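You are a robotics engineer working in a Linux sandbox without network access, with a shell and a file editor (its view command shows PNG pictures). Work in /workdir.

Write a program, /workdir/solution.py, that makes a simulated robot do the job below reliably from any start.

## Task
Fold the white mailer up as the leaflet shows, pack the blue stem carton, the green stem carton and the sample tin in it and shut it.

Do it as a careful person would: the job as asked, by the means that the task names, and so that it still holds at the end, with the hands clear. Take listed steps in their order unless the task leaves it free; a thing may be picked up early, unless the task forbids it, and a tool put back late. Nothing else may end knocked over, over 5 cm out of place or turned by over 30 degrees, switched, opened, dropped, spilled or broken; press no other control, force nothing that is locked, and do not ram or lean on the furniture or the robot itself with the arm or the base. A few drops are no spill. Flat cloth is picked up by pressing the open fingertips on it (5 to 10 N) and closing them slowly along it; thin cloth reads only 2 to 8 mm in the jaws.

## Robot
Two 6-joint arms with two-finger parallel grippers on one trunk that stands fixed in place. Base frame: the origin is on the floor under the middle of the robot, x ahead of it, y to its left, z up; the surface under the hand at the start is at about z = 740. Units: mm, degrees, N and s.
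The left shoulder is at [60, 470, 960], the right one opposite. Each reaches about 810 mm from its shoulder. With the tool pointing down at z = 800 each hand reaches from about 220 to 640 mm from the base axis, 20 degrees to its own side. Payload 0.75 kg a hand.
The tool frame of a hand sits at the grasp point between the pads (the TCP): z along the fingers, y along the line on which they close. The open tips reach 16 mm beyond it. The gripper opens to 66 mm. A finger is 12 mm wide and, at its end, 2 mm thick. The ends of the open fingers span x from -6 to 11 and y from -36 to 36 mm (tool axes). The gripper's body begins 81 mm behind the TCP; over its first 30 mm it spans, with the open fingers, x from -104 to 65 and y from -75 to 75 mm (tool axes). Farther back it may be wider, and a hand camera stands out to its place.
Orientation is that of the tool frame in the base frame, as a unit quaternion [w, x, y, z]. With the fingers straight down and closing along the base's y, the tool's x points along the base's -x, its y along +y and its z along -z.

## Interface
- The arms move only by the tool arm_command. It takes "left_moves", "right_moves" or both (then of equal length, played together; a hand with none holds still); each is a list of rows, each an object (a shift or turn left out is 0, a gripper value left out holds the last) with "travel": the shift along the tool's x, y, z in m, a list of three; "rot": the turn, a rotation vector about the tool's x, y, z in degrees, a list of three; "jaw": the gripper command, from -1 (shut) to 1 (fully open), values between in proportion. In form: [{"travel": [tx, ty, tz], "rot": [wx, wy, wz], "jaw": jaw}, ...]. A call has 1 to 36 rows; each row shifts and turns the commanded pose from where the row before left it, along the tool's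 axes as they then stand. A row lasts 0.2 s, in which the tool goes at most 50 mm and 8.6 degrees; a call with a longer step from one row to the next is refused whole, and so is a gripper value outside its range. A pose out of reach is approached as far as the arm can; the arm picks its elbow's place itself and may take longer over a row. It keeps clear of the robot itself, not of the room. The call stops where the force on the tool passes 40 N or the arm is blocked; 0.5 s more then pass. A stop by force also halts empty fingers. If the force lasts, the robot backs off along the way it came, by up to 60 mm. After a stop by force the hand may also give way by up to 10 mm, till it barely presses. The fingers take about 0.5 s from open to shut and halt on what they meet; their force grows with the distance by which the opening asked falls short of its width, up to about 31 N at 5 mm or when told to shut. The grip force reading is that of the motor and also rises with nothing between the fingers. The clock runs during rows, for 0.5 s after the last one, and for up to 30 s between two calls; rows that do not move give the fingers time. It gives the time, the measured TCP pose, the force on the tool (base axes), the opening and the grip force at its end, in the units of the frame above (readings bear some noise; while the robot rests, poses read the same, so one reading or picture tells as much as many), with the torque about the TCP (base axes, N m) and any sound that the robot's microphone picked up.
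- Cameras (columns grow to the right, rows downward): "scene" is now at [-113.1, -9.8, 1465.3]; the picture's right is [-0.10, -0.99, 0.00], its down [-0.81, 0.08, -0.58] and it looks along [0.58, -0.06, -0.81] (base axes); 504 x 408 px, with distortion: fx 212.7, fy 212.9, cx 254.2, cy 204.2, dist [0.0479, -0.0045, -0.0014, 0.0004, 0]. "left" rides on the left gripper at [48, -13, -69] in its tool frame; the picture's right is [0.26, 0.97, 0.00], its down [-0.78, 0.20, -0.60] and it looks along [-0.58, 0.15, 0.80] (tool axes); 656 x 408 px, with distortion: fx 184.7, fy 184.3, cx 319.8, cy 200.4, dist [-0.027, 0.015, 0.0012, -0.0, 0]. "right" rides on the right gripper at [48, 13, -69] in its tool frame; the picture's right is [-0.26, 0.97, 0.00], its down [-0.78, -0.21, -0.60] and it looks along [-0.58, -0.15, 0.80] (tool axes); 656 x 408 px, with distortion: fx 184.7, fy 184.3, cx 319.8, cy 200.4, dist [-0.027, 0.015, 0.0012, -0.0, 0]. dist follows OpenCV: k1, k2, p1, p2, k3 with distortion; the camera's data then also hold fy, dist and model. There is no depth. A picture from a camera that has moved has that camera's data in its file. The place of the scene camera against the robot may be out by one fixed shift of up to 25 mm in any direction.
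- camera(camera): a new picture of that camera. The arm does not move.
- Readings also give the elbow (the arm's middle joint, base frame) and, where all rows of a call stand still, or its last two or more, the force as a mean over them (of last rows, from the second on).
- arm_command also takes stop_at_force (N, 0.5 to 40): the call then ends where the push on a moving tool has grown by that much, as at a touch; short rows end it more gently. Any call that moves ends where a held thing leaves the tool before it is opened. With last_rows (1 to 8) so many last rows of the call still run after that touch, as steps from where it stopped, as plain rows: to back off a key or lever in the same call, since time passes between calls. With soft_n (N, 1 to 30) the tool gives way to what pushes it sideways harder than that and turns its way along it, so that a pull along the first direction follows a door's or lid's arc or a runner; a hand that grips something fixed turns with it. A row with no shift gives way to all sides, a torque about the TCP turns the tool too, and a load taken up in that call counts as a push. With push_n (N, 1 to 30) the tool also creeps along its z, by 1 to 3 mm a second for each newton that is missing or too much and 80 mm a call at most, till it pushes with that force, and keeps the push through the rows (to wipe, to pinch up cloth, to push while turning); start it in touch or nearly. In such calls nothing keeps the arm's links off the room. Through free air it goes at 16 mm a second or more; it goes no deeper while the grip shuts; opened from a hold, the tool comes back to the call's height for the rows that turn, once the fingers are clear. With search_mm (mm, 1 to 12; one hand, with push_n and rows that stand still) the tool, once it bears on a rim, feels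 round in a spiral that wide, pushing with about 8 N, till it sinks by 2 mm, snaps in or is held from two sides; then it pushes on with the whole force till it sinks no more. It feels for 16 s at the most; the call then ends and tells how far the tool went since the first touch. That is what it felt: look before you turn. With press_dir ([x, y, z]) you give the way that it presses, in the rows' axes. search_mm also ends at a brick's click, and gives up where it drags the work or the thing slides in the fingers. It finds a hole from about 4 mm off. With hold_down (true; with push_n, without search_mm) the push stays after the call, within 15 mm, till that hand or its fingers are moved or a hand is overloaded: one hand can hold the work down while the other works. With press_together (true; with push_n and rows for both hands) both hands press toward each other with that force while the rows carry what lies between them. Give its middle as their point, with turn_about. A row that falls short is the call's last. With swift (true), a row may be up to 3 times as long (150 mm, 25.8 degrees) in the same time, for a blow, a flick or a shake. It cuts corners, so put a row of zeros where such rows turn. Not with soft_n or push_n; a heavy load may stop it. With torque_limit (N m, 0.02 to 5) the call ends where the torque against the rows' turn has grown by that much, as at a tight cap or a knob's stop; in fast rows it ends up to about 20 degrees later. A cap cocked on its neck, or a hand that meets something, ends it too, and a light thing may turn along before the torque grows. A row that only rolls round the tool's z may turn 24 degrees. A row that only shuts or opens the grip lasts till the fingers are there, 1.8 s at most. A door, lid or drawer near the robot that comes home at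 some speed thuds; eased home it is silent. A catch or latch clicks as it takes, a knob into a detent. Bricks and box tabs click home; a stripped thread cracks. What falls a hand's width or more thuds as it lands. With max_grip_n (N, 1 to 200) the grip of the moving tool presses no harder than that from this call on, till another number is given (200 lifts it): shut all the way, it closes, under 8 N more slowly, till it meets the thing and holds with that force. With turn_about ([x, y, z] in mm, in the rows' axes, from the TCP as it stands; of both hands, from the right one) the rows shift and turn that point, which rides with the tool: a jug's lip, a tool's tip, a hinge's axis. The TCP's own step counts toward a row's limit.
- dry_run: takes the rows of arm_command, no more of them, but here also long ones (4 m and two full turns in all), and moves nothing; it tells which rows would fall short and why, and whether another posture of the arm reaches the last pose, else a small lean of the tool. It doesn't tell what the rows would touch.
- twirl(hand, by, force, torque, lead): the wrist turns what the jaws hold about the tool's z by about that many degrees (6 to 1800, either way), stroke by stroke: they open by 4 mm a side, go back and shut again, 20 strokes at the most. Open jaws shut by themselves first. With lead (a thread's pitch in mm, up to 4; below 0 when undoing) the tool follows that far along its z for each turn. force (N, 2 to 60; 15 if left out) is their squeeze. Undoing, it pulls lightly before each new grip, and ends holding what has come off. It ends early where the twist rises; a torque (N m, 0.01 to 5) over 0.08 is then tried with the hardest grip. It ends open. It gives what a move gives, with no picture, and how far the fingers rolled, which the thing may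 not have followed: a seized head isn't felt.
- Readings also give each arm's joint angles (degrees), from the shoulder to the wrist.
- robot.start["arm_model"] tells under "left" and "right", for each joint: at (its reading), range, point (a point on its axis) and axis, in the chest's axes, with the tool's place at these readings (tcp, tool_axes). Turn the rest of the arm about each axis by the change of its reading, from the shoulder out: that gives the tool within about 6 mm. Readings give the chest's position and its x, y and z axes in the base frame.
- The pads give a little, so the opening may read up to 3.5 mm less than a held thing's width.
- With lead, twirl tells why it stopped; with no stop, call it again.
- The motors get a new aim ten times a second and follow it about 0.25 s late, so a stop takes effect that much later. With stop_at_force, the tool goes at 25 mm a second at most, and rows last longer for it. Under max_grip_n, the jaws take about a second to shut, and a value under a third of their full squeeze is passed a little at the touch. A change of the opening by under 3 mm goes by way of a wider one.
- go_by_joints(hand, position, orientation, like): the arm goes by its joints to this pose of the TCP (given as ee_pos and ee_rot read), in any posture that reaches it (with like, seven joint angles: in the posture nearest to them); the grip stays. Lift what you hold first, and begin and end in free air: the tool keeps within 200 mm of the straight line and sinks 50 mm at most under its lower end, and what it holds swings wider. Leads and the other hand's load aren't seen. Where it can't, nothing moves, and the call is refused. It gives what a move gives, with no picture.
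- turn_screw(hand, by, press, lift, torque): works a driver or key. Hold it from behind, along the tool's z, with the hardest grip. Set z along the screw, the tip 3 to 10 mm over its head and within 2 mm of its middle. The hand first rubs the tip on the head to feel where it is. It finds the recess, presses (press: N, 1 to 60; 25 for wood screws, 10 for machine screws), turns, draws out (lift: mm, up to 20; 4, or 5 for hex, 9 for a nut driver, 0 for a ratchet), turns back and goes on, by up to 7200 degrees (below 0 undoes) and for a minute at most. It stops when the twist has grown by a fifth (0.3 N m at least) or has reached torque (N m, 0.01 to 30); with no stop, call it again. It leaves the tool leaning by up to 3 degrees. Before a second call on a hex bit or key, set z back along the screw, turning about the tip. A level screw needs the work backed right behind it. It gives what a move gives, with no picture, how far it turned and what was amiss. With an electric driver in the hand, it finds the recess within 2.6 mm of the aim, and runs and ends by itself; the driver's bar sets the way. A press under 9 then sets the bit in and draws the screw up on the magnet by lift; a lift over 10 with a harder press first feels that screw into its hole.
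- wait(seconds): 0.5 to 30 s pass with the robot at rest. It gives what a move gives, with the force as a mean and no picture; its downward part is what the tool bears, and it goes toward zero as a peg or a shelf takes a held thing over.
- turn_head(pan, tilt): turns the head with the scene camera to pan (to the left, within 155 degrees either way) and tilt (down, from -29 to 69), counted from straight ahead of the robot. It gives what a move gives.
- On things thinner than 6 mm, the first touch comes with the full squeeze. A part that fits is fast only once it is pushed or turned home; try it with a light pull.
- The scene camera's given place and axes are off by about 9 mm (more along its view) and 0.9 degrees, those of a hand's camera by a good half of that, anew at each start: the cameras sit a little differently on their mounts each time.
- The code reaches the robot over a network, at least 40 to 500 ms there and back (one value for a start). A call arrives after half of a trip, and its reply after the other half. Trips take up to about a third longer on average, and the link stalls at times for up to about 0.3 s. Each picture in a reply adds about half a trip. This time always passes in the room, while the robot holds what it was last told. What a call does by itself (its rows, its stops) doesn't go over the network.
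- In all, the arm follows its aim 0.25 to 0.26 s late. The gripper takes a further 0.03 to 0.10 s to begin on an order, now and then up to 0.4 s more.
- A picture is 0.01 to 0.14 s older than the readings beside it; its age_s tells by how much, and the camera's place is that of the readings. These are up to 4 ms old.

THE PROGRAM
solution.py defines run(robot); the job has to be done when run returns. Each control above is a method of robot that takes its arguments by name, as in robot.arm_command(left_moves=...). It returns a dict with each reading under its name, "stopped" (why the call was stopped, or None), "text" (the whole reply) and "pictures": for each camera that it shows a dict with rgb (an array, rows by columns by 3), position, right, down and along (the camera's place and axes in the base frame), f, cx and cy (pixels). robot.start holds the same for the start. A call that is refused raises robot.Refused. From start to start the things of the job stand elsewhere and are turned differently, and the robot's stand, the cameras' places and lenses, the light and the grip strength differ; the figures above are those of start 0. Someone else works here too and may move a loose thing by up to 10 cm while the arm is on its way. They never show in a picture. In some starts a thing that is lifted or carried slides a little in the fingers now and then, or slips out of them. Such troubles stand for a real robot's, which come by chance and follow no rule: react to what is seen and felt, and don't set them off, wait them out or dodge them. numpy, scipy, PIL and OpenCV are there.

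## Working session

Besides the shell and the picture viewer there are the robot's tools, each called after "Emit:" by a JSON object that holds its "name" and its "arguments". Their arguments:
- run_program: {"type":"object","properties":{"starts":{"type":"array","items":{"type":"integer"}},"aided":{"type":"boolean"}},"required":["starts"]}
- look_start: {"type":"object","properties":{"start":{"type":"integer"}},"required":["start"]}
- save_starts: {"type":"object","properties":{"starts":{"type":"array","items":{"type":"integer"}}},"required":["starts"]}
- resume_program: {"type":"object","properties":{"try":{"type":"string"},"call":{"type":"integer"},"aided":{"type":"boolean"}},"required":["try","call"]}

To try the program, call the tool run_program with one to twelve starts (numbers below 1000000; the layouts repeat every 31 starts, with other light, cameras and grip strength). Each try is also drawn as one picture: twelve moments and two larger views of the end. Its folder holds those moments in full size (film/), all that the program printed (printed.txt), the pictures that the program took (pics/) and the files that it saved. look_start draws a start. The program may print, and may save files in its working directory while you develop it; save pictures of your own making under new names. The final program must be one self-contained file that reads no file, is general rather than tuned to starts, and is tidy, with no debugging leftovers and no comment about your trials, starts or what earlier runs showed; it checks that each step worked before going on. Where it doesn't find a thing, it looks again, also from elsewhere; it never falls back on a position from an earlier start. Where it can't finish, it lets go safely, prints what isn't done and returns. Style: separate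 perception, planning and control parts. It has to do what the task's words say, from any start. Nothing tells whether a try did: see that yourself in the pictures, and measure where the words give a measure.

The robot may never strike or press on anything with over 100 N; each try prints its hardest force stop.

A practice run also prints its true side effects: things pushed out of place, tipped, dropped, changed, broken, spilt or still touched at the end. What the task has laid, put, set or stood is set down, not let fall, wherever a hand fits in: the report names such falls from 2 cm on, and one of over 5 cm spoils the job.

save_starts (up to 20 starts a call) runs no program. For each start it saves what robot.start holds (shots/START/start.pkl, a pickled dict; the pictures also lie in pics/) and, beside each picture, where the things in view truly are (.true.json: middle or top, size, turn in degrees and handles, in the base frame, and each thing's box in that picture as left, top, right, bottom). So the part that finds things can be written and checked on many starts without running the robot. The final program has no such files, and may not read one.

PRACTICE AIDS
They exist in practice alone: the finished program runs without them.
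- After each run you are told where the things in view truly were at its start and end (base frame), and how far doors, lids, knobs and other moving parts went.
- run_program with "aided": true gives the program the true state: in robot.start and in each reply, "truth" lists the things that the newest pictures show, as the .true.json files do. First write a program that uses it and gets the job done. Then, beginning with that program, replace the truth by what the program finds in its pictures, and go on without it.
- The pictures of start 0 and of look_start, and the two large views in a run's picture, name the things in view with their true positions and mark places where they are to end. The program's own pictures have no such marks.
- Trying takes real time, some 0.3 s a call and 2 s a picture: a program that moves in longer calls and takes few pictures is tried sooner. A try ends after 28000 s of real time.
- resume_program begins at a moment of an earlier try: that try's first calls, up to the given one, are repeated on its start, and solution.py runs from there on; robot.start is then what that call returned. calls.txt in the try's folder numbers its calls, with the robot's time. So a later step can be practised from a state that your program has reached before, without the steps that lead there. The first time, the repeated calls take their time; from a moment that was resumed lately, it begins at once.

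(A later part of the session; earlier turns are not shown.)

Emit:
{"name": "run_program", "arguments": {"starts": [105,106,108,110,111,112]}}

```text
start 105: the program ran to its end; ended at 1359 s after 577 calls; force stops 0; side effects: none; picture: runs/066_start105/film.png
truly, at the start (base frame, mm): white mailer middle [351.0, -87.0, 741.0], turned -65.0 degrees; blue stem carton middle [393.0, 169.0, 749.0], turned -14.0 degrees; white mailer inside top [354.0, -85.0, 743.0], turned -65.0 degrees; green stem carton middle [367.0, -424.0, 749.0], turned 25.0 degrees; sample tin middle [579.0, -274.0, 748.0], turned -68.0 degrees; white mailer left outer wall middle [299.0, 22.0, 741.0], turned to -0.0 degrees (shut 90.0, open 0.0); white mailer left wall top middle [285.0, 53.0, 741.0], turned to 0.0 degrees (shut 90.0, open 0.0); white mailer left front ear middle [228.0, -24.0, 741.0], turned to -0.0 degrees (shut 90.0, open 0.0); white mailer left inner wall middle [270.0, 84.0, 741.0], turned to 0.0 degrees (shut 90.0, open 0.0); white mailer left back ear middle [380.0, 48.0, 741.0], turned to 0.0 degrees (shut 90.0, open 0.0); white mailer front wall middle [273.0, -123.0, 741.0], turned to 0.0 degrees (shut 90.0, open 0.0); white mailer back wall middle [428.0, -50.0, 741.0], turned to -0.0 degrees (shut 90.0, open 0.0); white mailer left lid wing middle [461.0, 76.0, 741.0], turned to 0.0 degrees (shut 90.0, open 0.0); white mailer lid middle [504.0, -15.0, 741.0], turned to -0.0 degrees (shut 90.0, open 0.0); white mailer right inner wall middle [431.0, -258.0, 741.0], turned to 0.0 degrees (shut 90.0, open 0.0); white mailer right front ear middle [321.0, -221.0, 741.0], turned to -0.0 degrees (shut 90.0, open 0.0)
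truly, at the end (base frame, mm): white mailer middle [388.0, -15.0, 741.0], turned -89.0 degrees; white mailer inside top [392.0, -15.0, 743.0], turned -89.0 degrees; white mailer right wall top middle [389.0, -100.0, 805.0], turned to 81.3 degrees (shut 90.0, open 0.0); white mailer right outer wall middle [389.0, -104.0, 773.0], turned to 89.6 degrees (shut 90.0, open 0.0); white mailer right inner wall middle [389.0, -96.0, 775.0], turned to 98.0 degrees (shut 90.0, open 0.0); white mailer left wall top middle [386.0, 70.0, 804.0], turned to 92.5 degrees (shut 90.0, open 0.0); white mailer right lid wing middle [390.0, -92.0, 779.0], turned to 89.1 degrees (shut 90.0, open 0.0); white mailer left outer wall middle [386.0, 73.0, 773.0], turned to 89.6 degrees (shut 90.0, open 0.0); white mailer left lid wing middle [388.0, 63.0, 779.0], turned to 88.2 degrees (shut 90.0, open 0.0); white mailer lid middle [388.0, -15.0, 802.0], turned to 91.2 degrees (shut 90.0, open 0.0); white mailer front wall middle [333.0, -16.0, 773.0], turned to 89.2 degrees (shut 90.0, open 0.0); white mailer tuck flap middle [336.0, -16.0, 772.0], turned to 88.4 degrees (shut 90.0, open 0.0)
truly, parts that move: white mailer left outer wall turns from 90 (shut) to 0 (open) degrees: -0 at the start, -0.9 to 90.3 on the way, 89.6 at the end; white mailer left wall top turns from 90 (shut) to 0 (open) degrees: 0 at the start, -0.2 to 98.9 on the way, 92.5 at the end; white mailer left front ear turns from 90 (shut) to 0 (open) degrees: -0 at the start, -46.4 to 171.6 on the way, 89.5 at the end; white mailer left inner wall turns from 90 (shut) to 0 (open) degrees: 0 at the start, 0 to 109.9 on the way, 87.6 at the end; white mailer left back ear turns from 90 (shut) to 0 (open) degrees: 0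 at the start, -71 to 154 on the way, 89.5 at the end; white mailer front wall turns from 90 (shut) to 0 (open) degrees: 0 at the start, 0 to 153.5 on the way, 89.2 at the end; white mailer back wall turns from 90 (shut) to 0 (open) degrees: -0 at the start, -0 to 160.4 on the way, 91.2 at the end; white mailer left lid wing turns from 90 (shut) to 0 (open) degrees: 0 at the start, -13.4 to 151.7 on the way, 88.2 at the end
The mailer is folded, packed and shut.

start 106: the program ran to its end; ended at 1453 s after 578 calls; force stops 0; side effects: none; picture: runs/066_start106/film.png
truly, at the start (base frame, mm): white mailer middle [340.0, -95.0, 741.0], turned -120.0 degrees; blue stem carton middle [324.0, 166.0, 749.0], turned -5.0 degrees; white mailer inside top [343.0, -97.0, 743.0], turned -120.0 degrees; green stem carton middle [350.0, -405.0, 749.0], turned -24.0 degrees; sample tin middle [459.0, -360.0, 748.0], turned -80.0 degrees; white mailer left front ear middle [321.0, 41.0, 741.0], turned to -0.0 degrees (shut 90.0, open 0.0); white mailer front wall middle [266.0, -52.0, 741.0], turned to 0.0 degrees (shut 90.0, open 0.0); white mailer left outer wall middle [400.0, 9.0, 741.0], turned to -0.0 degrees (shut 90.0, open 0.0); white mailer left wall top middle [417.0, 39.0, 741.0], turned to 0.0 degrees (shut 90.0, open 0.0); white mailer left inner wall middle [434.0, 69.0, 741.0], turned to 0.0 degrees (shut 90.0, open 0.0); white mailer right lid wing middle [437.0, -267.0, 741.0], turned to 0.0 degrees (shut 90.0, open 0.0); white mailer right back ear middle [359.0, -231.0, 741.0], turned to 0.0 degrees (shut 90.0, open 0.0); white mailer right front ear middle [213.0, -147.0, 741.0], turned to -0.0 degrees (shut 90.0, open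 0.0); white mailer left back ear middle [467.0, -43.0, 741.0], turned to 0.0 degrees (shut 90.0, open 0.0); white mailer right inner wall middle [246.0, -259.0, 741.0], turned to 0.0 degrees (shut 90.0, open 0.0); white mailer back wall middle [414.0, -138.0, 741.0], turned to -0.0 degrees (shut 90.0, open 0.0)
truly, at the end (base frame, mm): white mailer middle [398.0, -4.0, 742.0], turned -89.0 degrees; white mailer inside top [402.0, -4.0, 743.0], turned -89.0 degrees; white mailer right wall top middle [399.0, -90.0, 805.0], turned to 86.4 degrees (shut 90.0, open 0.0); white mailer left wall top middle [397.0, 81.0, 804.0], turned to 95.0 degrees (shut 90.0, open 0.0); white mailer right outer wall middle [399.0, -93.0, 773.0], turned to 89.6 degrees (shut 90.0, open 0.0); white mailer left outer wall middle [397.0, 84.0, 773.0], turned to 89.6 degrees (shut 90.0, open 0.0); white mailer right inner wall middle [399.0, -86.0, 774.0], turned to 92.9 degrees (shut 90.0, open 0.0); white mailer right lid wing middle [401.0, -80.0, 779.0], turned to 93.9 degrees (shut 90.0, open 0.0); white mailer left inner wall middle [397.0, 77.0, 773.0], turned to 84.4 degrees (shut 90.0, open 0.0); white mailer left lid wing middle [399.0, 73.0, 779.0], turned to 89.0 degrees (shut 90.0, open 0.0); white mailer lid middle [399.0, -4.0, 802.0], turned to 91.7 degrees (shut 90.0, open 0.0)
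truly, parts that move: white mailer left front ear turns from 90 (shut) to 0 (open) degrees: -0 at the start, -51.6 to 171.8 on the way, 89.5 at the end; white mailer front wall turns from 90 (shut) to 0 (open) degrees: 0 at the start, 0 to 155 on the way, 88.1 at the end; white mailer left outer wall turns from 90 (shut) to 0 (open) degrees: -0 at the start, -0.3 to 90.4 on the way, 89.6 at the end; white mailer left wall top turns from 90 (shut) to 0 (open) degrees: 0 at the start, -0.1 to 99.1 on the way, 95 at the end; white mailer left inner wall turns from 90 (shut) to 0 (open) degrees: 0 at the start, 0 to 108.8 on the way, 84.4 at the end; white mailer right lid wing turns from 90 (shut) to 0 (open) degrees: 0 at the start, -0.8 to 158.6 on the way, 93.9 at the end; white mailer right back ear turns from 90 (shut) to 0 (open) degrees: 0 at the start, -70.8 to 145.5 on the way, 89.5 at the end; white mailer right front ear turns from 90 (shut) to 0 (open) degrees: -0 at the start, -51.6 to 152.4 on the way, 89.5 at the end
The mailer is folded, packed and shut.

start 108: the program ran to its end; ended at 1644 s after 616 calls; force stops 0; side effects: none; picture: runs/066_start108/film.png
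truly, at the start (base frame, mm): white mailer middle [323.0, -109.0, 741.0], turned -102.0 degrees; blue stem carton middle [468.0, 114.0, 749.0], turned -31.0 degrees; white mailer inside top [327.0, -110.0, 743.0], turned -102.0 degrees; green stem carton middle [441.0, -424.0, 749.0], turned 6.0 degrees; sample tin middle [588.0, -306.0, 748.0], turned -117.0 degrees; white mailer right inner wall middle [284.0, -294.0, 741.0], turned to 0.0 degrees (shut 90.0, open 0.0); white mailer right wall top middle [291.0, -260.0, 741.0], turned to 0.0 degrees (shut 90.0, open 0.0); white mailer right back ear middle [383.0, -233.0, 741.0], turned to 0.0 degrees (shut 90.0, open 0.0); white mailer right outer wall middle [298.0, -226.0, 741.0], turned to -0.0 degrees (shut 90.0, open 0.0); white mailer left wall top middle [356.0, 43.0, 741.0], turned to 0.0 degrees (shut 90.0, open 0.0); white mailer left outer wall middle [348.0, 9.0, 741.0], turned to -0.0 degrees (shut 90.0, open 0.0); white mailer right lid wing middle [468.0, -242.0, 741.0], turned to 0.0 degrees (shut 90.0, open 0.0); white mailer left inner wall middle [363.0, 76.0, 741.0], turned to 0.0 degrees (shut 90.0, open 0.0); white mailer left back ear middle [428.0, -20.0, 741.0], turned to 0.0 degrees (shut 90.0, open 0.0); white mailer left front ear middle [264.0, 15.0, 741.0], turned to -0.0 degrees (shut 90.0, open 0.0); white mailer right front ear middle [218.0, -197.0, 741.0], turned to -0.0 degrees (shut 90.0, open 0.0)
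truly, at the end (base frame, mm): white mailer middle [383.0, -4.0, 742.0], turned -89.0 degrees; white mailer inside top [387.0, -4.0, 743.0], turned -89.0 degrees; white mailer right wall top middle [385.0, -90.0, 805.0], turned to 81.5 degrees (shut 90.0, open 0.0); white mailer left wall top middle [381.0, 81.0, 804.0], turned to 94.9 degrees (shut 90.0, open 0.0); white mailer right outer wall middle [385.0, -93.0, 773.0], turned to 89.6 degrees (shut 90.0, open 0.0); white mailer right inner wall middle [385.0, -86.0, 775.0], turned to 97.7 degrees (shut 90.0, open 0.0); white mailer right lid wing middle [386.0, -80.0, 779.0], turned to 92.3 degrees (shut 90.0, open 0.0); white mailer left outer wall middle [381.0, 84.0, 773.0], turned to 89.6 degrees (shut 90.0, open 0.0); white mailer left inner wall middle [381.0, 77.0, 773.0], turned to 84.8 degrees (shut 90.0, open 0.0); white mailer left lid wing middle [383.0, 73.0, 779.0], turned to 88.6 degrees (shut 90.0, open 0.0); white mailer lid middle [384.0, -4.0, 802.0], turned to 91.2 degrees (shut 90.0, open 0.0)
truly, parts that move: white mailer right inner wall turns from 90 (shut) to 0 (open) degrees: 0 at the start, 0 to 109.4 on the way, 97.7 at the end; white mailer right wall top turns from 90 (shut) to 0 (open) degrees: 0 at the start, -0.1 to 99.3 on the way, 81.5 at the end; white mailer right back ear turns from 90 (shut) to 0 (open) degrees: 0 at the start, -70 to 143.2 on the way, 89.5 at the end; white mailer right outer wall turns from 90 (shut) to 0 (open) degrees: -0 at the start, -0.2 to 90.4 on the way, 89.6 at the end; white mailer left wall top turns from 90 (shut) to 0 (open) degrees: 0 at the start, 0 to 98.9 on the way, 94.9 at the end; white mailer left outer wall turns from 90 (shut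) to 0 (open) degrees: -0 at the start, -0.2 to 90.4 on the way, 89.6 at the end; white mailer right lid wing turns from 90 (shut) to 0 (open) degrees: 0 at the start, -0.7 to 155.6 on the way, 92.3 at the end; white mailer left inner wall turns from 90 (shut) to 0 (open) degrees: 0 at the start, -0.1 to 109.1 on the way, 84.8 at the end
The mailer is folded, packed and shut.

start 110: the program ran to its end; ended at 1206 s after 511 calls; force stops 0; side effects: sm long was dropped, not set down; blue stem carton was let fall 6 cm into its place; picture: runs/066_start110/film.png
truly, at the start (base frame, mm): white mailer middle [413.0, -142.0, 741.0], turned -121.0 degrees; blue stem carton middle [343.0, 133.0, 749.0], turned 14.0 degrees; white mailer inside top [416.0, -145.0, 743.0], turned -121.0 degrees; green stem carton middle [374.0, -413.0, 749.0], turned 31.0 degrees; sample tin middle [512.0, -400.0, 748.0], turned -89.0 degrees; white mailer left front ear middle [397.0, -6.0, 741.0], turned to -0.0 degrees (shut 90.0, open 0.0); white mailer front wall middle [340.0, -98.0, 741.0], turned to 0.0 degrees (shut 90.0, open 0.0); white mailer left outer wall middle [475.0, -40.0, 741.0], turned to -0.0 degrees (shut 90.0, open 0.0); white mailer left wall top middle [493.0, -10.0, 741.0], turned to 0.0 degrees (shut 90.0, open 0.0); white mailer left inner wall middle [511.0, 19.0, 741.0], turned to 0.0 degrees (shut 90.0, open 0.0); white mailer right inner wall middle [315.0, -304.0, 741.0], turned to 0.0 degrees (shut 90.0, open 0.0); white mailer right front ear middle [285.0, -192.0, 741.0], turned to -0.0 degrees (shut 90.0, open 0.0); white mailer right back ear middle [429.0, -279.0, 741.0], turned to 0.0 degrees (shut 90.0, open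 0.0); white mailer right wall top middle [333.0, -275.0, 741.0], turned to 0.0 degrees (shut 90.0, open 0.0); white mailer left back ear middle [541.0, -93.0, 741.0], turned to 0.0 degrees (shut 90.0, open 0.0); white mailer right lid wing middle [507.0, -316.0, 741.0], turned to 0.0 degrees (shut 90.0, open 0.0)
truly, at the end (base frame, mm): white mailer middle [368.0, -107.0, 741.0], turned -55.0 degrees; blue stem carton middle [402.0, 7.0, 749.0], turned -78.0 degrees; white mailer inside top [371.0, -105.0, 743.0], turned -55.0 degrees; green stem carton middle [374.0, -413.0, 749.0], turned 31.0 degrees; sample tin middle [512.0, -400.0, 748.0], turned -89.0 degrees; white mailer right wall top middle [417.0, -177.0, 805.0], turned to 81.3 degrees (shut 90.0, open 0.0); white mailer right outer wall middle [418.0, -180.0, 773.0], turned to 89.6 degrees (shut 90.0, open 0.0); white mailer right inner wall middle [414.0, -174.0, 775.0], turned to 98.0 degrees (shut 90.0, open 0.0); white mailer front wall middle [323.0, -139.0, 773.0], turned to 89.2 degrees (shut 90.0, open 0.0); white mailer right lid wing middle [502.0, -136.0, 845.0], turned to 0.0 degrees (shut 90.0, open 0.0); white mailer lid middle [445.0, -54.0, 845.0], turned to -31.5 degrees (shut 90.0, open 0.0); white mailer back wall middle [415.0, -75.0, 773.0], turned to 83.2 degrees (shut 90.0, open 0.0); white mailer left lid wing middle [388.0, 28.0, 846.0], turned to 0.6 degrees (shut 90.0, open 0.0); white mailer left wall top middle [319.0, -37.0, 805.0], turned to 81.8 degrees (shut 90.0, open 0.0); white mailer tuck flap middle [486.0, -26.0, 908.0], turned to 0.5 degrees (shut 90.0, open 0.0); white mailer left inner wall middle [321.0, -41.0, 775.0], turned to 97.5 degrees (shut 90.0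, open 0.0)
truly, parts that move: white mailer left front ear turns from 90 (shut) to 0 (open) degrees: -0 at the start, -41.1 to 170.6 on the way, 89.5 at the end; white mailer front wall turns from 90 (shut) to 0 (open) degrees: 0 at the start, 0 to 152 on the way, 89.2 at the end; white mailer left outer wall turns from 90 (shut) to 0 (open) degrees: -0 at the start, -0.2 to 90.4 on the way, 89.6 at the end; white mailer left wall top turns from 90 (shut) to 0 (open) degrees: 0 at the start, 0 to 99 on the way, 81.8 at the end; white mailer left inner wall turns from 90 (shut) to 0 (open) degrees: 0 at the start, -0.1 to 109.9 on the way, 97.5 at the end; white mailer right inner wall turns from 90 (shut) to 0 (open) degrees: 0 at the start, 0 to 109.1 on the way, 98 at the end; white mailer right front ear turns from 90 (shut) to 0 (open) degrees: -0 at the start, -41.1 to 152.2 on the way, 89.5 at the end; white mailer right back ear turns from 90 (shut) to 0 (open) degrees: 0 at the start, -60 to 143.9 on the way, 89.4 at the end
Trouble while trying to pack the blue stem carton: the left hand cannot reach that far
Trouble while trying to pack the blue stem carton: the left hand cannot reach that far
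Trouble while trying to pack the blue stem carton: the left hand cannot reach that far
Trouble while trying to pack the blue stem carton: the left hand cannot reach that far
Trouble while trying to pack the blue stem carton: the left hand cannot reach that far
Stopped, since 5 attempts were not enough. Not done: pack the blue stem carton; push the blue stem carton to the back; pack the green stem carton; pack the sample tin; crease the tuck flap; fold the left wing in; fold the right wing in; lower the lid; tuck the flap in; press the lid home.

start 111: the program ran to its end; ended at 1472 s after 636 calls; force stops 2, the hardest at 40 N; side effects: none; picture: runs/066_start111/film.png
truly, at the start (base frame, mm): white mailer middle [336.0, -105.0, 741.0], turned -107.0 degrees; blue stem carton middle [388.0, 151.0, 749.0], turned -23.0 degrees; white mailer inside top [340.0, -106.0, 743.0], turned -107.0 degrees; green stem carton middle [296.0, -385.0, 749.0], turned -20.0 degrees; sample tin middle [540.0, -376.0, 748.0], turned -114.0 degrees; white mailer right lid wing middle [468.0, -251.0, 741.0], turned to 0.0 degrees (shut 90.0, open 0.0); white mailer right back ear middle [384.0, -234.0, 741.0], turned to 0.0 degrees (shut 90.0, open 0.0); white mailer right inner wall middle [280.0, -285.0, 741.0], turned to 0.0 degrees (shut 90.0, open 0.0); white mailer right wall top middle [290.0, -253.0, 741.0], turned to 0.0 degrees (shut 90.0, open 0.0); white mailer right outer wall middle [300.0, -219.0, 741.0], turned to -0.0 degrees (shut 90.0, open 0.0); white mailer left front ear middle [289.0, 24.0, 741.0], turned to -0.0 degrees (shut 90.0, open 0.0); white mailer left outer wall middle [372.0, 10.0, 741.0], turned to -0.0 degrees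 (shut 90.0, open 0.0); white mailer left wall top middle [383.0, 43.0, 741.0], turned to 0.0 degrees (shut 90.0, open 0.0); white mailer front wall middle [255.0, -79.0, 741.0], turned to 0.0 degrees (shut 90.0, open 0.0); white mailer lid middle [498.0, -156.0, 741.0], turned to -0.0 degrees (shut 90.0, open 0.0); white mailer left inner wall middle [393.0, 76.0, 741.0], turned to 0.0 degrees (shut 90.0, open 0.0)
truly, at the end (base frame, mm): white mailer middle [383.0, 0.0, 741.0], turned -89.0 degrees; white mailer inside top [387.0, 0.0, 743.0], turned -89.0 degrees; white mailer right wall top middle [384.0, -85.0, 805.0], turned to 85.0 degrees (shut 90.0, open 0.0); white mailer left wall top middle [382.0, 85.0, 804.0], turned to 94.9 degrees (shut 90.0, open 0.0); white mailer right outer wall middle [384.0, -88.0, 773.0], turned to 89.6 degrees (shut 90.0, open 0.0); white mailer left outer wall middle [382.0, 89.0, 773.0], turned to 89.6 degrees (shut 90.0, open 0.0); white mailer right inner wall middle [384.0, -81.0, 774.0], turned to 94.3 degrees (shut 90.0, open 0.0); white mailer right lid wing middle [386.0, -76.0, 779.0], turned to 92.3 degrees (shut 90.0, open 0.0); white mailer left lid wing middle [383.0, 78.0, 779.0], turned to 88.1 degrees (shut 90.0, open 0.0); white mailer lid middle [384.0, 0.0, 802.0], turned to 91.7 degrees (shut 90.0, open 0.0)
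truly, parts that move: white mailer right lid wing turns from 90 (shut) to 0 (open) degrees: 0 at the start, -0.8 to 156.2 on the way, 92.3 at the end; white mailer right back ear turns from 90 (shut) to 0 (open) degrees: 0 at the start, -70.9 to 142.2 on the way, 89.5 at the end; white mailer right inner wall turns from 90 (shut) to 0 (open) degrees: 0 at the start, 0 to 108.7 on the way, 94.3 at the end; white mailer right wall top turns from 90 (shut) to 0 (open) degrees: 0 at the start, -0.1 to 99.1 on the way, 85 at the end; white mailer right outer wall turns from 90 (shut) to 0 (open) degrees: -0 at the start, -0 to 90.4 on the way, 89.6 at the end; white mailer left front ear turns from 90 (shut) to 0 (open) degrees: -0 at the start, -43.3 to 170.3 on the way, 89.5 at the end; white mailer left outer wall turns from 90 (shut) to 0 (open) degrees: -0 at the start, -0.2 to 90.4 on the way, 89.6 at the end; white mailer left wall top turns from 90 (shut) to 0 (open) degrees: 0 at the start, 0 to 98.9 on the way, 94.9 at the end
The mailer is folded, packed and shut.

start 112: the program ran to its end; ended at 1080 s after 430 calls; force stops 3, the hardest at 40 N; side effects: none; picture: runs/066_start112/film.png
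truly, at the start (base frame, mm): white mailer middle [374.0, -140.0, 741.0], turned -104.0 degrees; blue stem carton middle [320.0, 121.0, 749.0], turned 17.0 degrees; white mailer inside top [378.0, -141.0, 743.0], turned -104.0 degrees; green stem carton middle [331.0, -420.0, 749.0], turned 33.0 degrees; sample tin middle [448.0, -425.0, 748.0], turned -60.0 degrees; white mailer left front ear middle [320.0, -13.0, 741.0], turned to -0.0 degrees (shut 90.0, open 0.0); white mailer left outer wall middle [404.0, -23.0, 741.0], turned to -0.0 degrees (shut 90.0, open 0.0); white mailer front wall middle [292.0, -118.0, 741.0], turned to 0.0 degrees (shut 90.0, open 0.0); white mailer left wall top middle [413.0, 10.0, 741.0], turned to 0.0 degrees (shut 90.0, open 0.0); white mailer left inner wall middle [421.0, 44.0, 741.0], turned to 0.0 degrees (shut 90.0, open 0.0); white mailer right inner wall middle [327.0, -323.0, 741.0], turned to 0.0 degrees (shut 90.0, open 0.0); white mailer right wall top middle [336.0, -289.0, 741.0], turned to 0.0 degrees (shut 90.0, open 0.0); white mailer right back ear middle [428.0, -266.0, 741.0], turned to 0.0 degrees (shut 90.0, open 0.0); white mailer right outer wall middle [344.0, -256.0, 741.0], turned to -0.0 degrees (shut 90.0, open 0.0); white mailer right lid wing middle [513.0, -279.0, 741.0], turned to 0.0 degrees (shut 90.0, open 0.0); white mailer left back ear middle [483.0, -55.0, 741.0], turned to 0.0 degrees (shut 90.0, open 0.0)
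truly, at the end (base frame, mm): white mailer middle [400.0, 5.0, 741.0], turned -81.0 degrees; blue stem carton middle [564.0, 171.0, 749.0], turned 0.0 degrees; white mailer inside top [404.0, 5.0, 743.0], turned -81.0 degrees; green stem carton middle [331.0, -420.0, 749.0], turned 33.0 degrees; sample tin middle [448.0, -425.0, 748.0], turned -60.0 degrees; white mailer left inner wall middle [371.0, 192.0, 743.0], turned to 1.1 degrees (shut 90.0, open 0.0); white mailer left lid wing middle [437.0, 112.0, 857.0], turned to 0.0 degrees (shut 90.0, open 0.0); white mailer right wall top middle [421.0, -129.0, 786.0], turned to 61.3 degrees (shut 90.0, open 0.0); white mailer right inner wall middle [417.0, -108.0, 813.0], turned to 29.5 degrees (shut 90.0, open 0.0); white mailer left wall top middle [376.0, 158.0, 742.0], turned to 1.0 degrees (shut 90.0, open 0.0); white mailer right lid wing middle [466.0, -86.0, 857.0], turned to 4.9 degrees (shut 90.0, open 0.0); white mailer left front ear middle [322.0, 101.0, 772.0], turned to -19.9 degrees (shut 90.0, open 0.0); white mailer left back ear middle [450.0, 119.0, 772.0], turned to -32.3 degrees (shut 90.0, open 0.0); white mailer left outer wall middle [382.0, 123.0, 742.0], turned to 0.3 degrees (shut 90.0, open 0.0); white mailer right outer wall middle [417.0, -106.0, 762.0], turned to 40.8 degrees (shut 90.0, open 0.0); white mailer right front ear middle [383.0, -84.0, 772.0], turned to 89.7 degrees (shut 90.0, open 0.0)
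truly, parts that move: white mailer left front ear turns from 90 (shut) to 0 (open) degrees: -0 at the start, -42.5 to -0 on the way, -19.9 at the end; white mailer left outer wall turns from 90 (shut) to 0 (open) degrees: -0 at the start, -0.2 to 12.3 on the way, 0.3 at the end; white mailer front wall turns from 90 (shut) to 0 (open) degrees: 0 at the start, 0 to 152.3 on the way, 89.6 at the end; white mailer left wall top turns from 90 (shut) to 0 (open) degrees: 0 at the start, 0 to 2.7 on the way, 1 at the end; white mailer left inner wall turns from 90 (shut) to 0 (open) degrees: 0 at the start, -0.1 to 1.2 on the way, 1.1 at the end; white mailer right inner wall turns from 90 (shut) to 0 (open) degrees: 0 at the start, -0.1 to 119.6 on the way, 29.5 at the end; white mailer right wall top turns from 90 (shut) to 0 (open) degrees: 0 at the start, -5.2 to 114 on the way, 61.3 at the end; white mailer right back ear turns from 90 (shut) to 0 (open) degrees: 0 at the start, -69.5 to 149.4 on the way, 85.7 at the end
Trouble while trying to lock the right side wall: the mailer does not look as it should
Trouble while trying to lock the right side wall: the mailer does not look as it should
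Trouble while trying to lock the right side wall: a hand met more force than it may
Trouble while trying to lock the right side wall: a hand met more force than it may
Stopped, since 5 attempts were not enough. Not done: lock the right side wall; fold the left back ear in; fold the left front ear in; lock the left side wall; bend the lid back; pack the blue stem carton; push the blue stem carton to the back; pack the green stem carton; pack the sample tin; crease the tuck flap; fold the left wing in; fold the right wing in; lower the lid; tuck the flap in; press the lid home.
```

View /workdir/runs/066_start110/film.png

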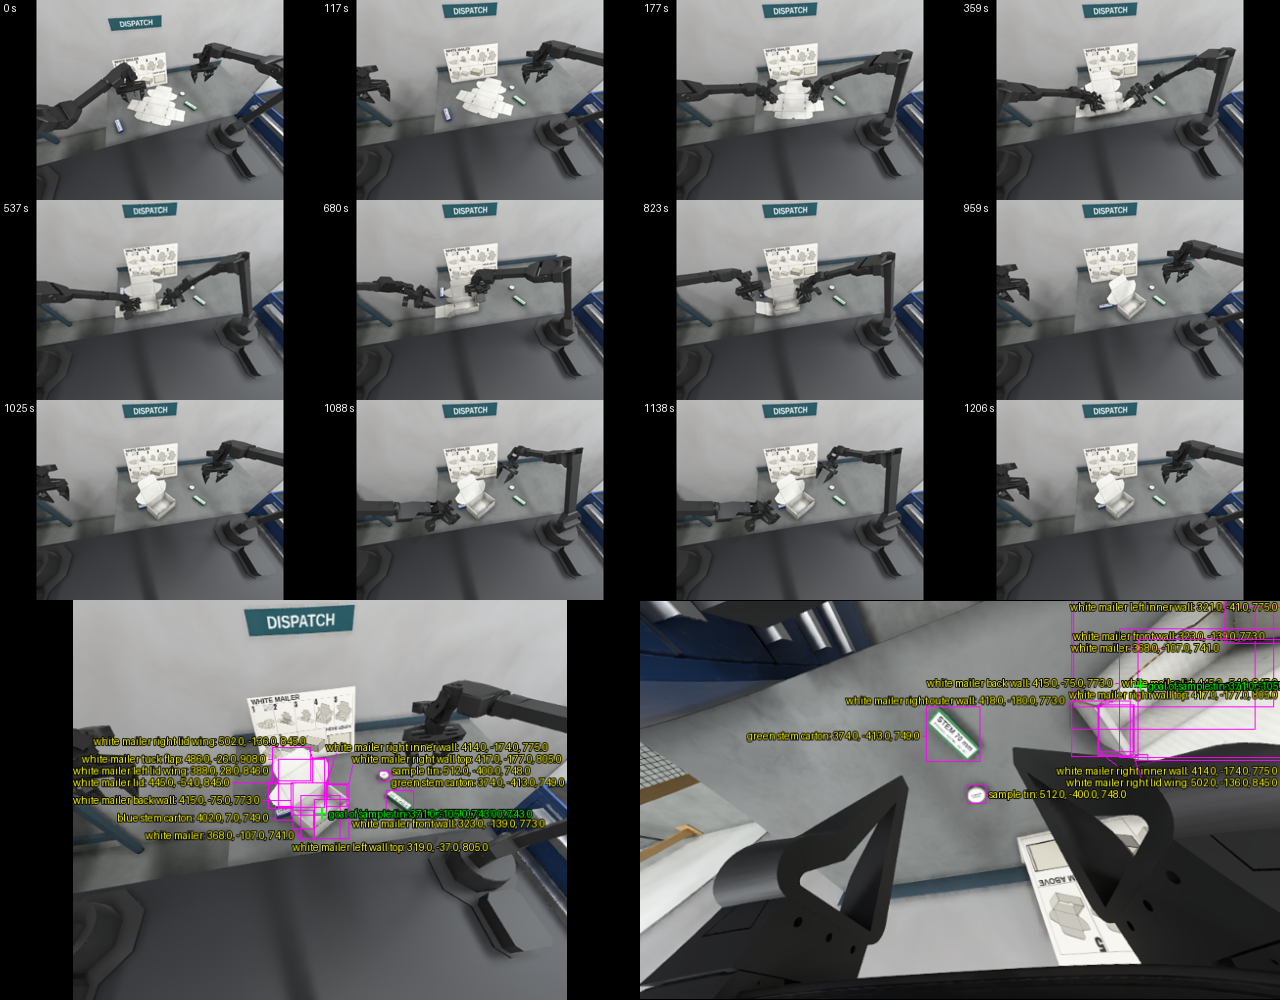

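```bash
cd /workdir; ls runs/066_start110 runs/066_start110/pics | head -20; wc -l runs/066_start110/calls.txt; head -c 1500 runs/066_start110/calls.txt; grep -n -i "stop" runs/066_start110/calls.txt | head -20
```

```text
runs/066_start110:
calls.txt
film
film.png
pics
printed.txt
solution.py

runs/066_start110/pics:
000_left.json
000_left.png
000_right.json
000_right.png
000_scene.json
000_scene.png
004_scene.json
004_scene.png
008_right.json
008_right.png
010_right.json
511 runs/066_start110/calls.txt
1 2.6 s go_by_joints
2 3.6 s go_by_joints
3 4.9 s turn_head
4 5.0 s camera
5 13.7 s arm_command
6 14.8 s arm_command
7 14.9 s camera
8 18.1 s arm_command
9 18.2 s camera
10 26.8 s arm_command
11 30.9 s arm_command
12 31.0 s camera
13 34.2 s arm_command
14 34.3 s camera
15 39.9 s arm_command
16 40.1 s camera
17 42.4 s arm_command
18 42.6 s camera
19 50.9 s arm_command
20 52.5 s arm_command
21 52.8 s camera
22 56.7 s arm_command
23 56.9 s camera
24 60.2 s arm_command
25 60.4 s camera
26 66.0 s arm_command
27 74.0 s arm_command
28 74.2 s camera
29 80.1 s arm_command
30 80.3 s camera
31 82.7 s arm_command
32 82.9 s camera
33 87.0 s arm_command
34 87.2 s camera
35 92.0 s arm_command
36 92.1 s camera
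37 95.2 s arm_command
38 95.4 s camera
39 99.5 s arm_command
40 99.7 s camera
41 104.0 s arm_command
42 104.2 s camera
43 107.1 s arm_command
44 107.3 s camera
45 115.7 s arm_command
46 116.8 s turn_head
47 117.0 s camera
48 117.8 s camera
49 121.9 s arm_command
50 122.1 s camera
51 124.1 s arm_command
52 126.0 s arm_command
53 128.1 s arm_command
54 129.2 s arm_command
55 132.7 s arm_command
56 132.8 s camera
57 134.3 s arm_command
58 135.8 s arm_command
59 137.1 s arm_command
60 138.3 s arm_command
61 139.8 s arm_command
62 141.1 s arm_command
63 141.2 s camera
64 145.3 s arm_command
65 145.5 s camera
66 145.8 s camera
67 151.1 s arm_command
68 154.0 s arm_command
69 154.2 s camera
70 154.4 s camera
71 154.7 s camera
72 156.5 s arm_command
73 157.8 s arm_command
74 160.6 s arm_comman
```

```bash
cd /workdir; awk '$2>880 && $2<1000' runs/066_start110/calls.txt | awk '{printf "%s:%s:%s ",$1,$2,substr($4,1,3)}'; echo; ls runs/066_start110/pics | grep png | awk -F_ '$1>375 && $1<440' | tr '\n' ' '; cat dev/txt.py; ls dev
```

```text
363:887.8:arm 364:892.5:wai 365:897.0:arm 366:899.1:arm 367:900.6:arm 368:900.8:cam 369:901.0:cam 370:901.9:cam 371:912.5:arm 372:912.7:cam 373:913.0:cam 374:913.2:cam 375:915.5:arm 376:916.6:arm 377:921.6:arm 378:928.3:arm 379:928.5:cam 380:930.5:arm 381:932.3:arm 382:934.4:arm 383:934.6:cam 384:935.9:arm 385:943.5:arm 386:947.2:arm 387:947.4:cam 388:947.7:cam 389:948.0:cam 390:952.7:arm 391:954.6:arm 392:959.3:arm 393:959.5:cam 394:967.7:arm 395:970.4:arm 396:974.1:arm 397:974.3:cam 398:974.6:cam 399:974.9:cam 400:977.3:arm 401:979.4:arm 402:979.5:cam 403:979.8:cam 404:980.1:cam 405:981.9:arm 406:982.9:arm 407:984.0:arm 408:985.1:arm 409:986.3:arm 410:989.9:arm 411:991.7:arm 412:991.8:cam 413:992.1:cam 414:992.4:cam 415:998.6:arm 416:999.8:arm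 
379_left.png 380_scene.png 397_left.png 398_scene.png 399_right.png 407_left.png 408_scene.png 409_right.png 411_left.png 412_right.png 413_scene.png 418_left.png 422_scene.png 426_scene.png 427_left.png 428_right.png 432_scene.png 436_left.png 437_right.png 438_scene.png """txt.py RUN n...: reply text"""
from dv import *
L=load(glob.glob(f'/workdir/runs/{sys.argv[1]}*/log.pkl')[0])
for n,k,r in L:
    if n not in('note','start') and str(k['n']) in sys.argv[2:]:
        print('---',k['n'],n,{a:(len(b) if isinstance(b,list) else b) for a,b in k.items()}); print('\n'.join(l for l in r['text'].split('\n') if not l.startswith(('chest','head')) and 'elbow' not in l and '_rot' not in l))
R.pkl
Ts.pkl
__pycache__
cal_005_start0.pkl
cal_005_start21.pkl
cam0.py
drift.py
dry.py
dv.py
ed.py
feat.npy
force.py
h0.py
hist.py
it.py
lag.py
lk.py
looks.py
mkset.py
mont.py
off.py
opt.py
reach.py
rect.py
resync.py
servo.py
set
set2
sl.py
stub.py
t1.py
t10.py
t11.py
t12.py
t13.py
t14.py
t15.py
t16.py
t2.py
t20.py
t21.py
t22.py
t3.py
t4.py
t5.py
t6.py
t7.py
t8.py
t9.py
tip.py
txt.py
v1.py
v2.py
v3.py
vs.py
vset.py
where.py
```

```bash
cd /workdir; cat dev/mont.py; ls runs/066_start110/pics | grep png | awk -F_ '$1>340' | tr '\n' ' '; cat runs/066_start110/pics/397_left.json | head -30
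```

```text
import sys,glob,os
from PIL import Image,ImageDraw
def mont(files,cols=2,scale=1.0,out='/workdir/pics/m.png',gamma=1.0):
    ims=[]
    for f in files:
        im=Image.open(f).convert('RGB')
        if f.endswith('left.png') or f.endswith('right.png'): im=im.rotate(180)
        if gamma!=1: im=im.point(lambda v:255*(v/255)**gamma)
        im=im.resize((int(im.width*scale),int(im.height*scale)),Image.LANCZOS)
        ImageDraw.Draw(im).text((3,3),os.path.basename(f),fill=(255,255,0)); ims.append(im)
    w=max(i.width for i in ims);h=max(i.height for i in ims)
    W=Image.new('RGB',(w*min(cols,len(ims)),h*((len(ims)+cols-1)//cols)))
    for i,im in enumerate(ims): W.paste(im,((i%cols)*w,(i//cols)*h))
    W.save(out)
if __name__=='__main__':
    mont(sys.argv[4:],int(sys.argv[1]),float(sys.argv[2]),gamma=float(sys.argv[3]))
349_left.png 351_scene.png 352_right.png 354_left.png 355_right.png 356_scene.png 365_left.png 366_scene.png 369_left.png 379_left.png 380_scene.png 397_left.png 398_scene.png 399_right.png 407_left.png 408_scene.png 409_right.png 411_left.png 412_right.png 413_scene.png 418_left.png 422_scene.png 426_scene.png 427_left.png 428_right.png 432_scene.png 436_left.png 437_right.png 438_scene.png 441_left.png 442_right.png 443_scene.png 451_left.png 452_right.png 453_scene.png 466_scene.png 470_left.png 471_right.png 472_scene.png 475_left.png 476_right.png 477_scene.png 489_scene.png 493_left.png 494_right.png 495_scene.png 498_left.png 499_right.png 500_scene.png 514_scene.png 518_left.png 519_right.png 520_scene.png 523_left.png 524_right.png 525_scene.png 537_scene.png 541_left.png 542_right.png 543_scene.png {"position": [401.7, 91.7, 943.2], "right": [0.281, -0.9594, 0.0216], "down": [-0.8701, -0.2451, 0.4276], "along": [-0.405, -0.1389, -0.9037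], "f": 184.7, "cx": 319.8, "cy": 200.4, "fy": 184.3, "dist": [-0.027, 0.015, 0.0012, -0.0, 0], "model": "radial", "age_s": 0.023}
```

```bash
cd /workdir/runs/066_start110/pics; python3 /workdir/dev/mont.py 3 0.8 1.3 398_scene.png 397_left.png 399_right.png 408_scene.png 407_left.png 409_right.png 413_scene.png 418_left.png 422_scene.png
```

```text
(no output)
```

View /workdir/pics/m.png

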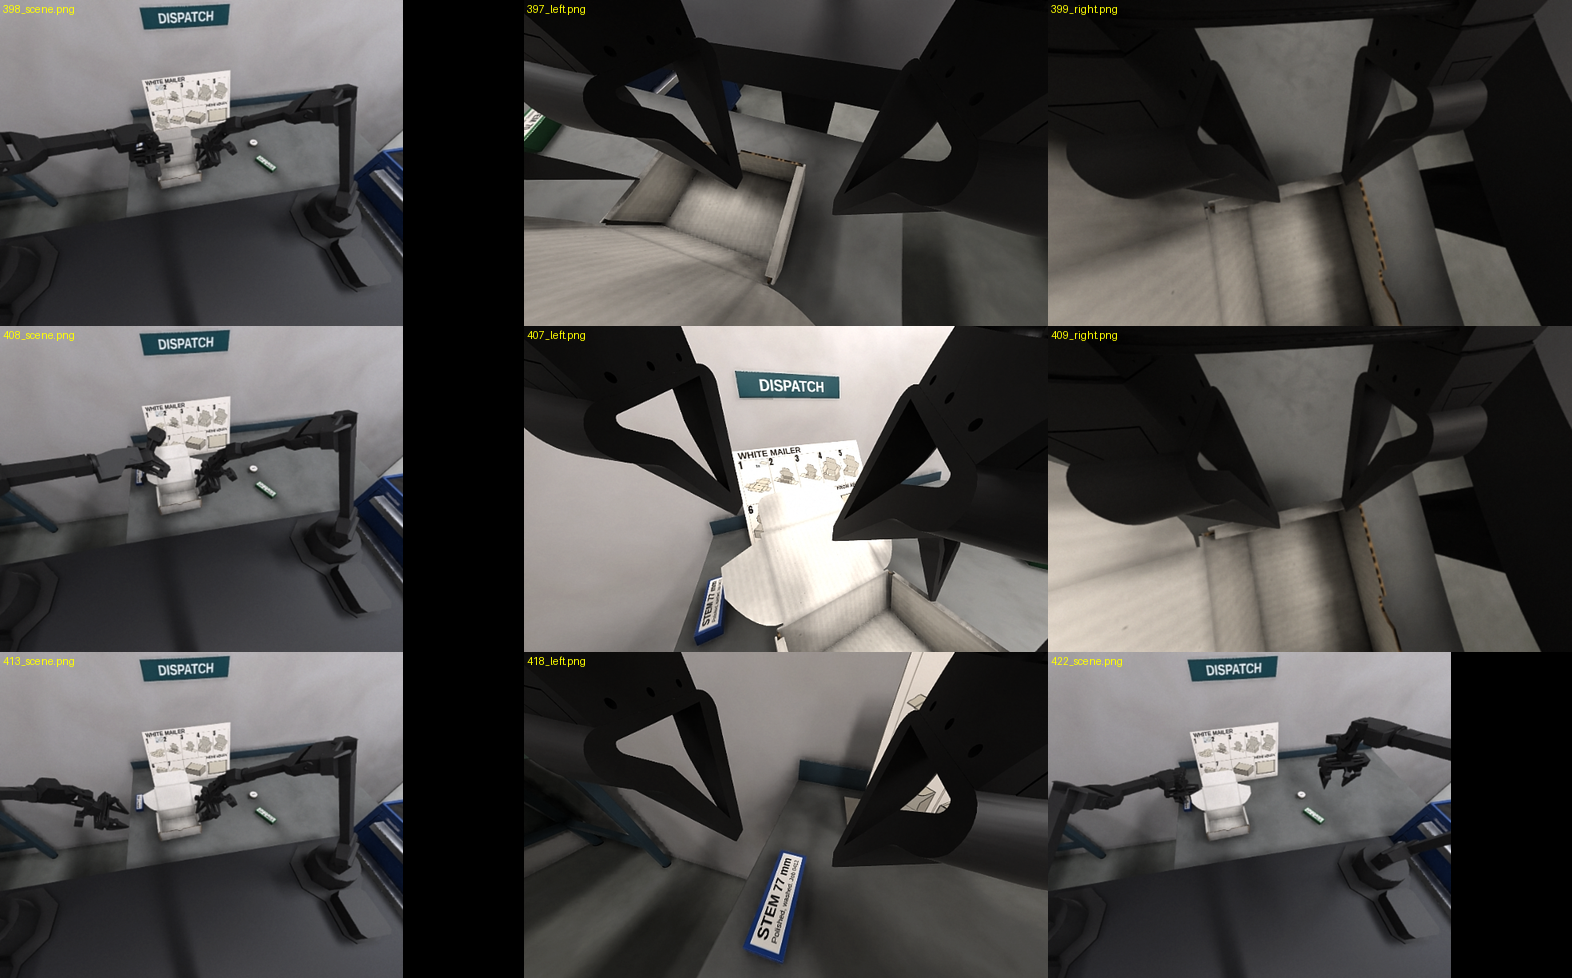

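```bash
cd /workdir/runs/066_start110/pics; python3 /workdir/dev/mont.py 2 1.0 1.0 426_scene.png 427_left.png 432_scene.png 436_left.png
```

```text
(no output)
```

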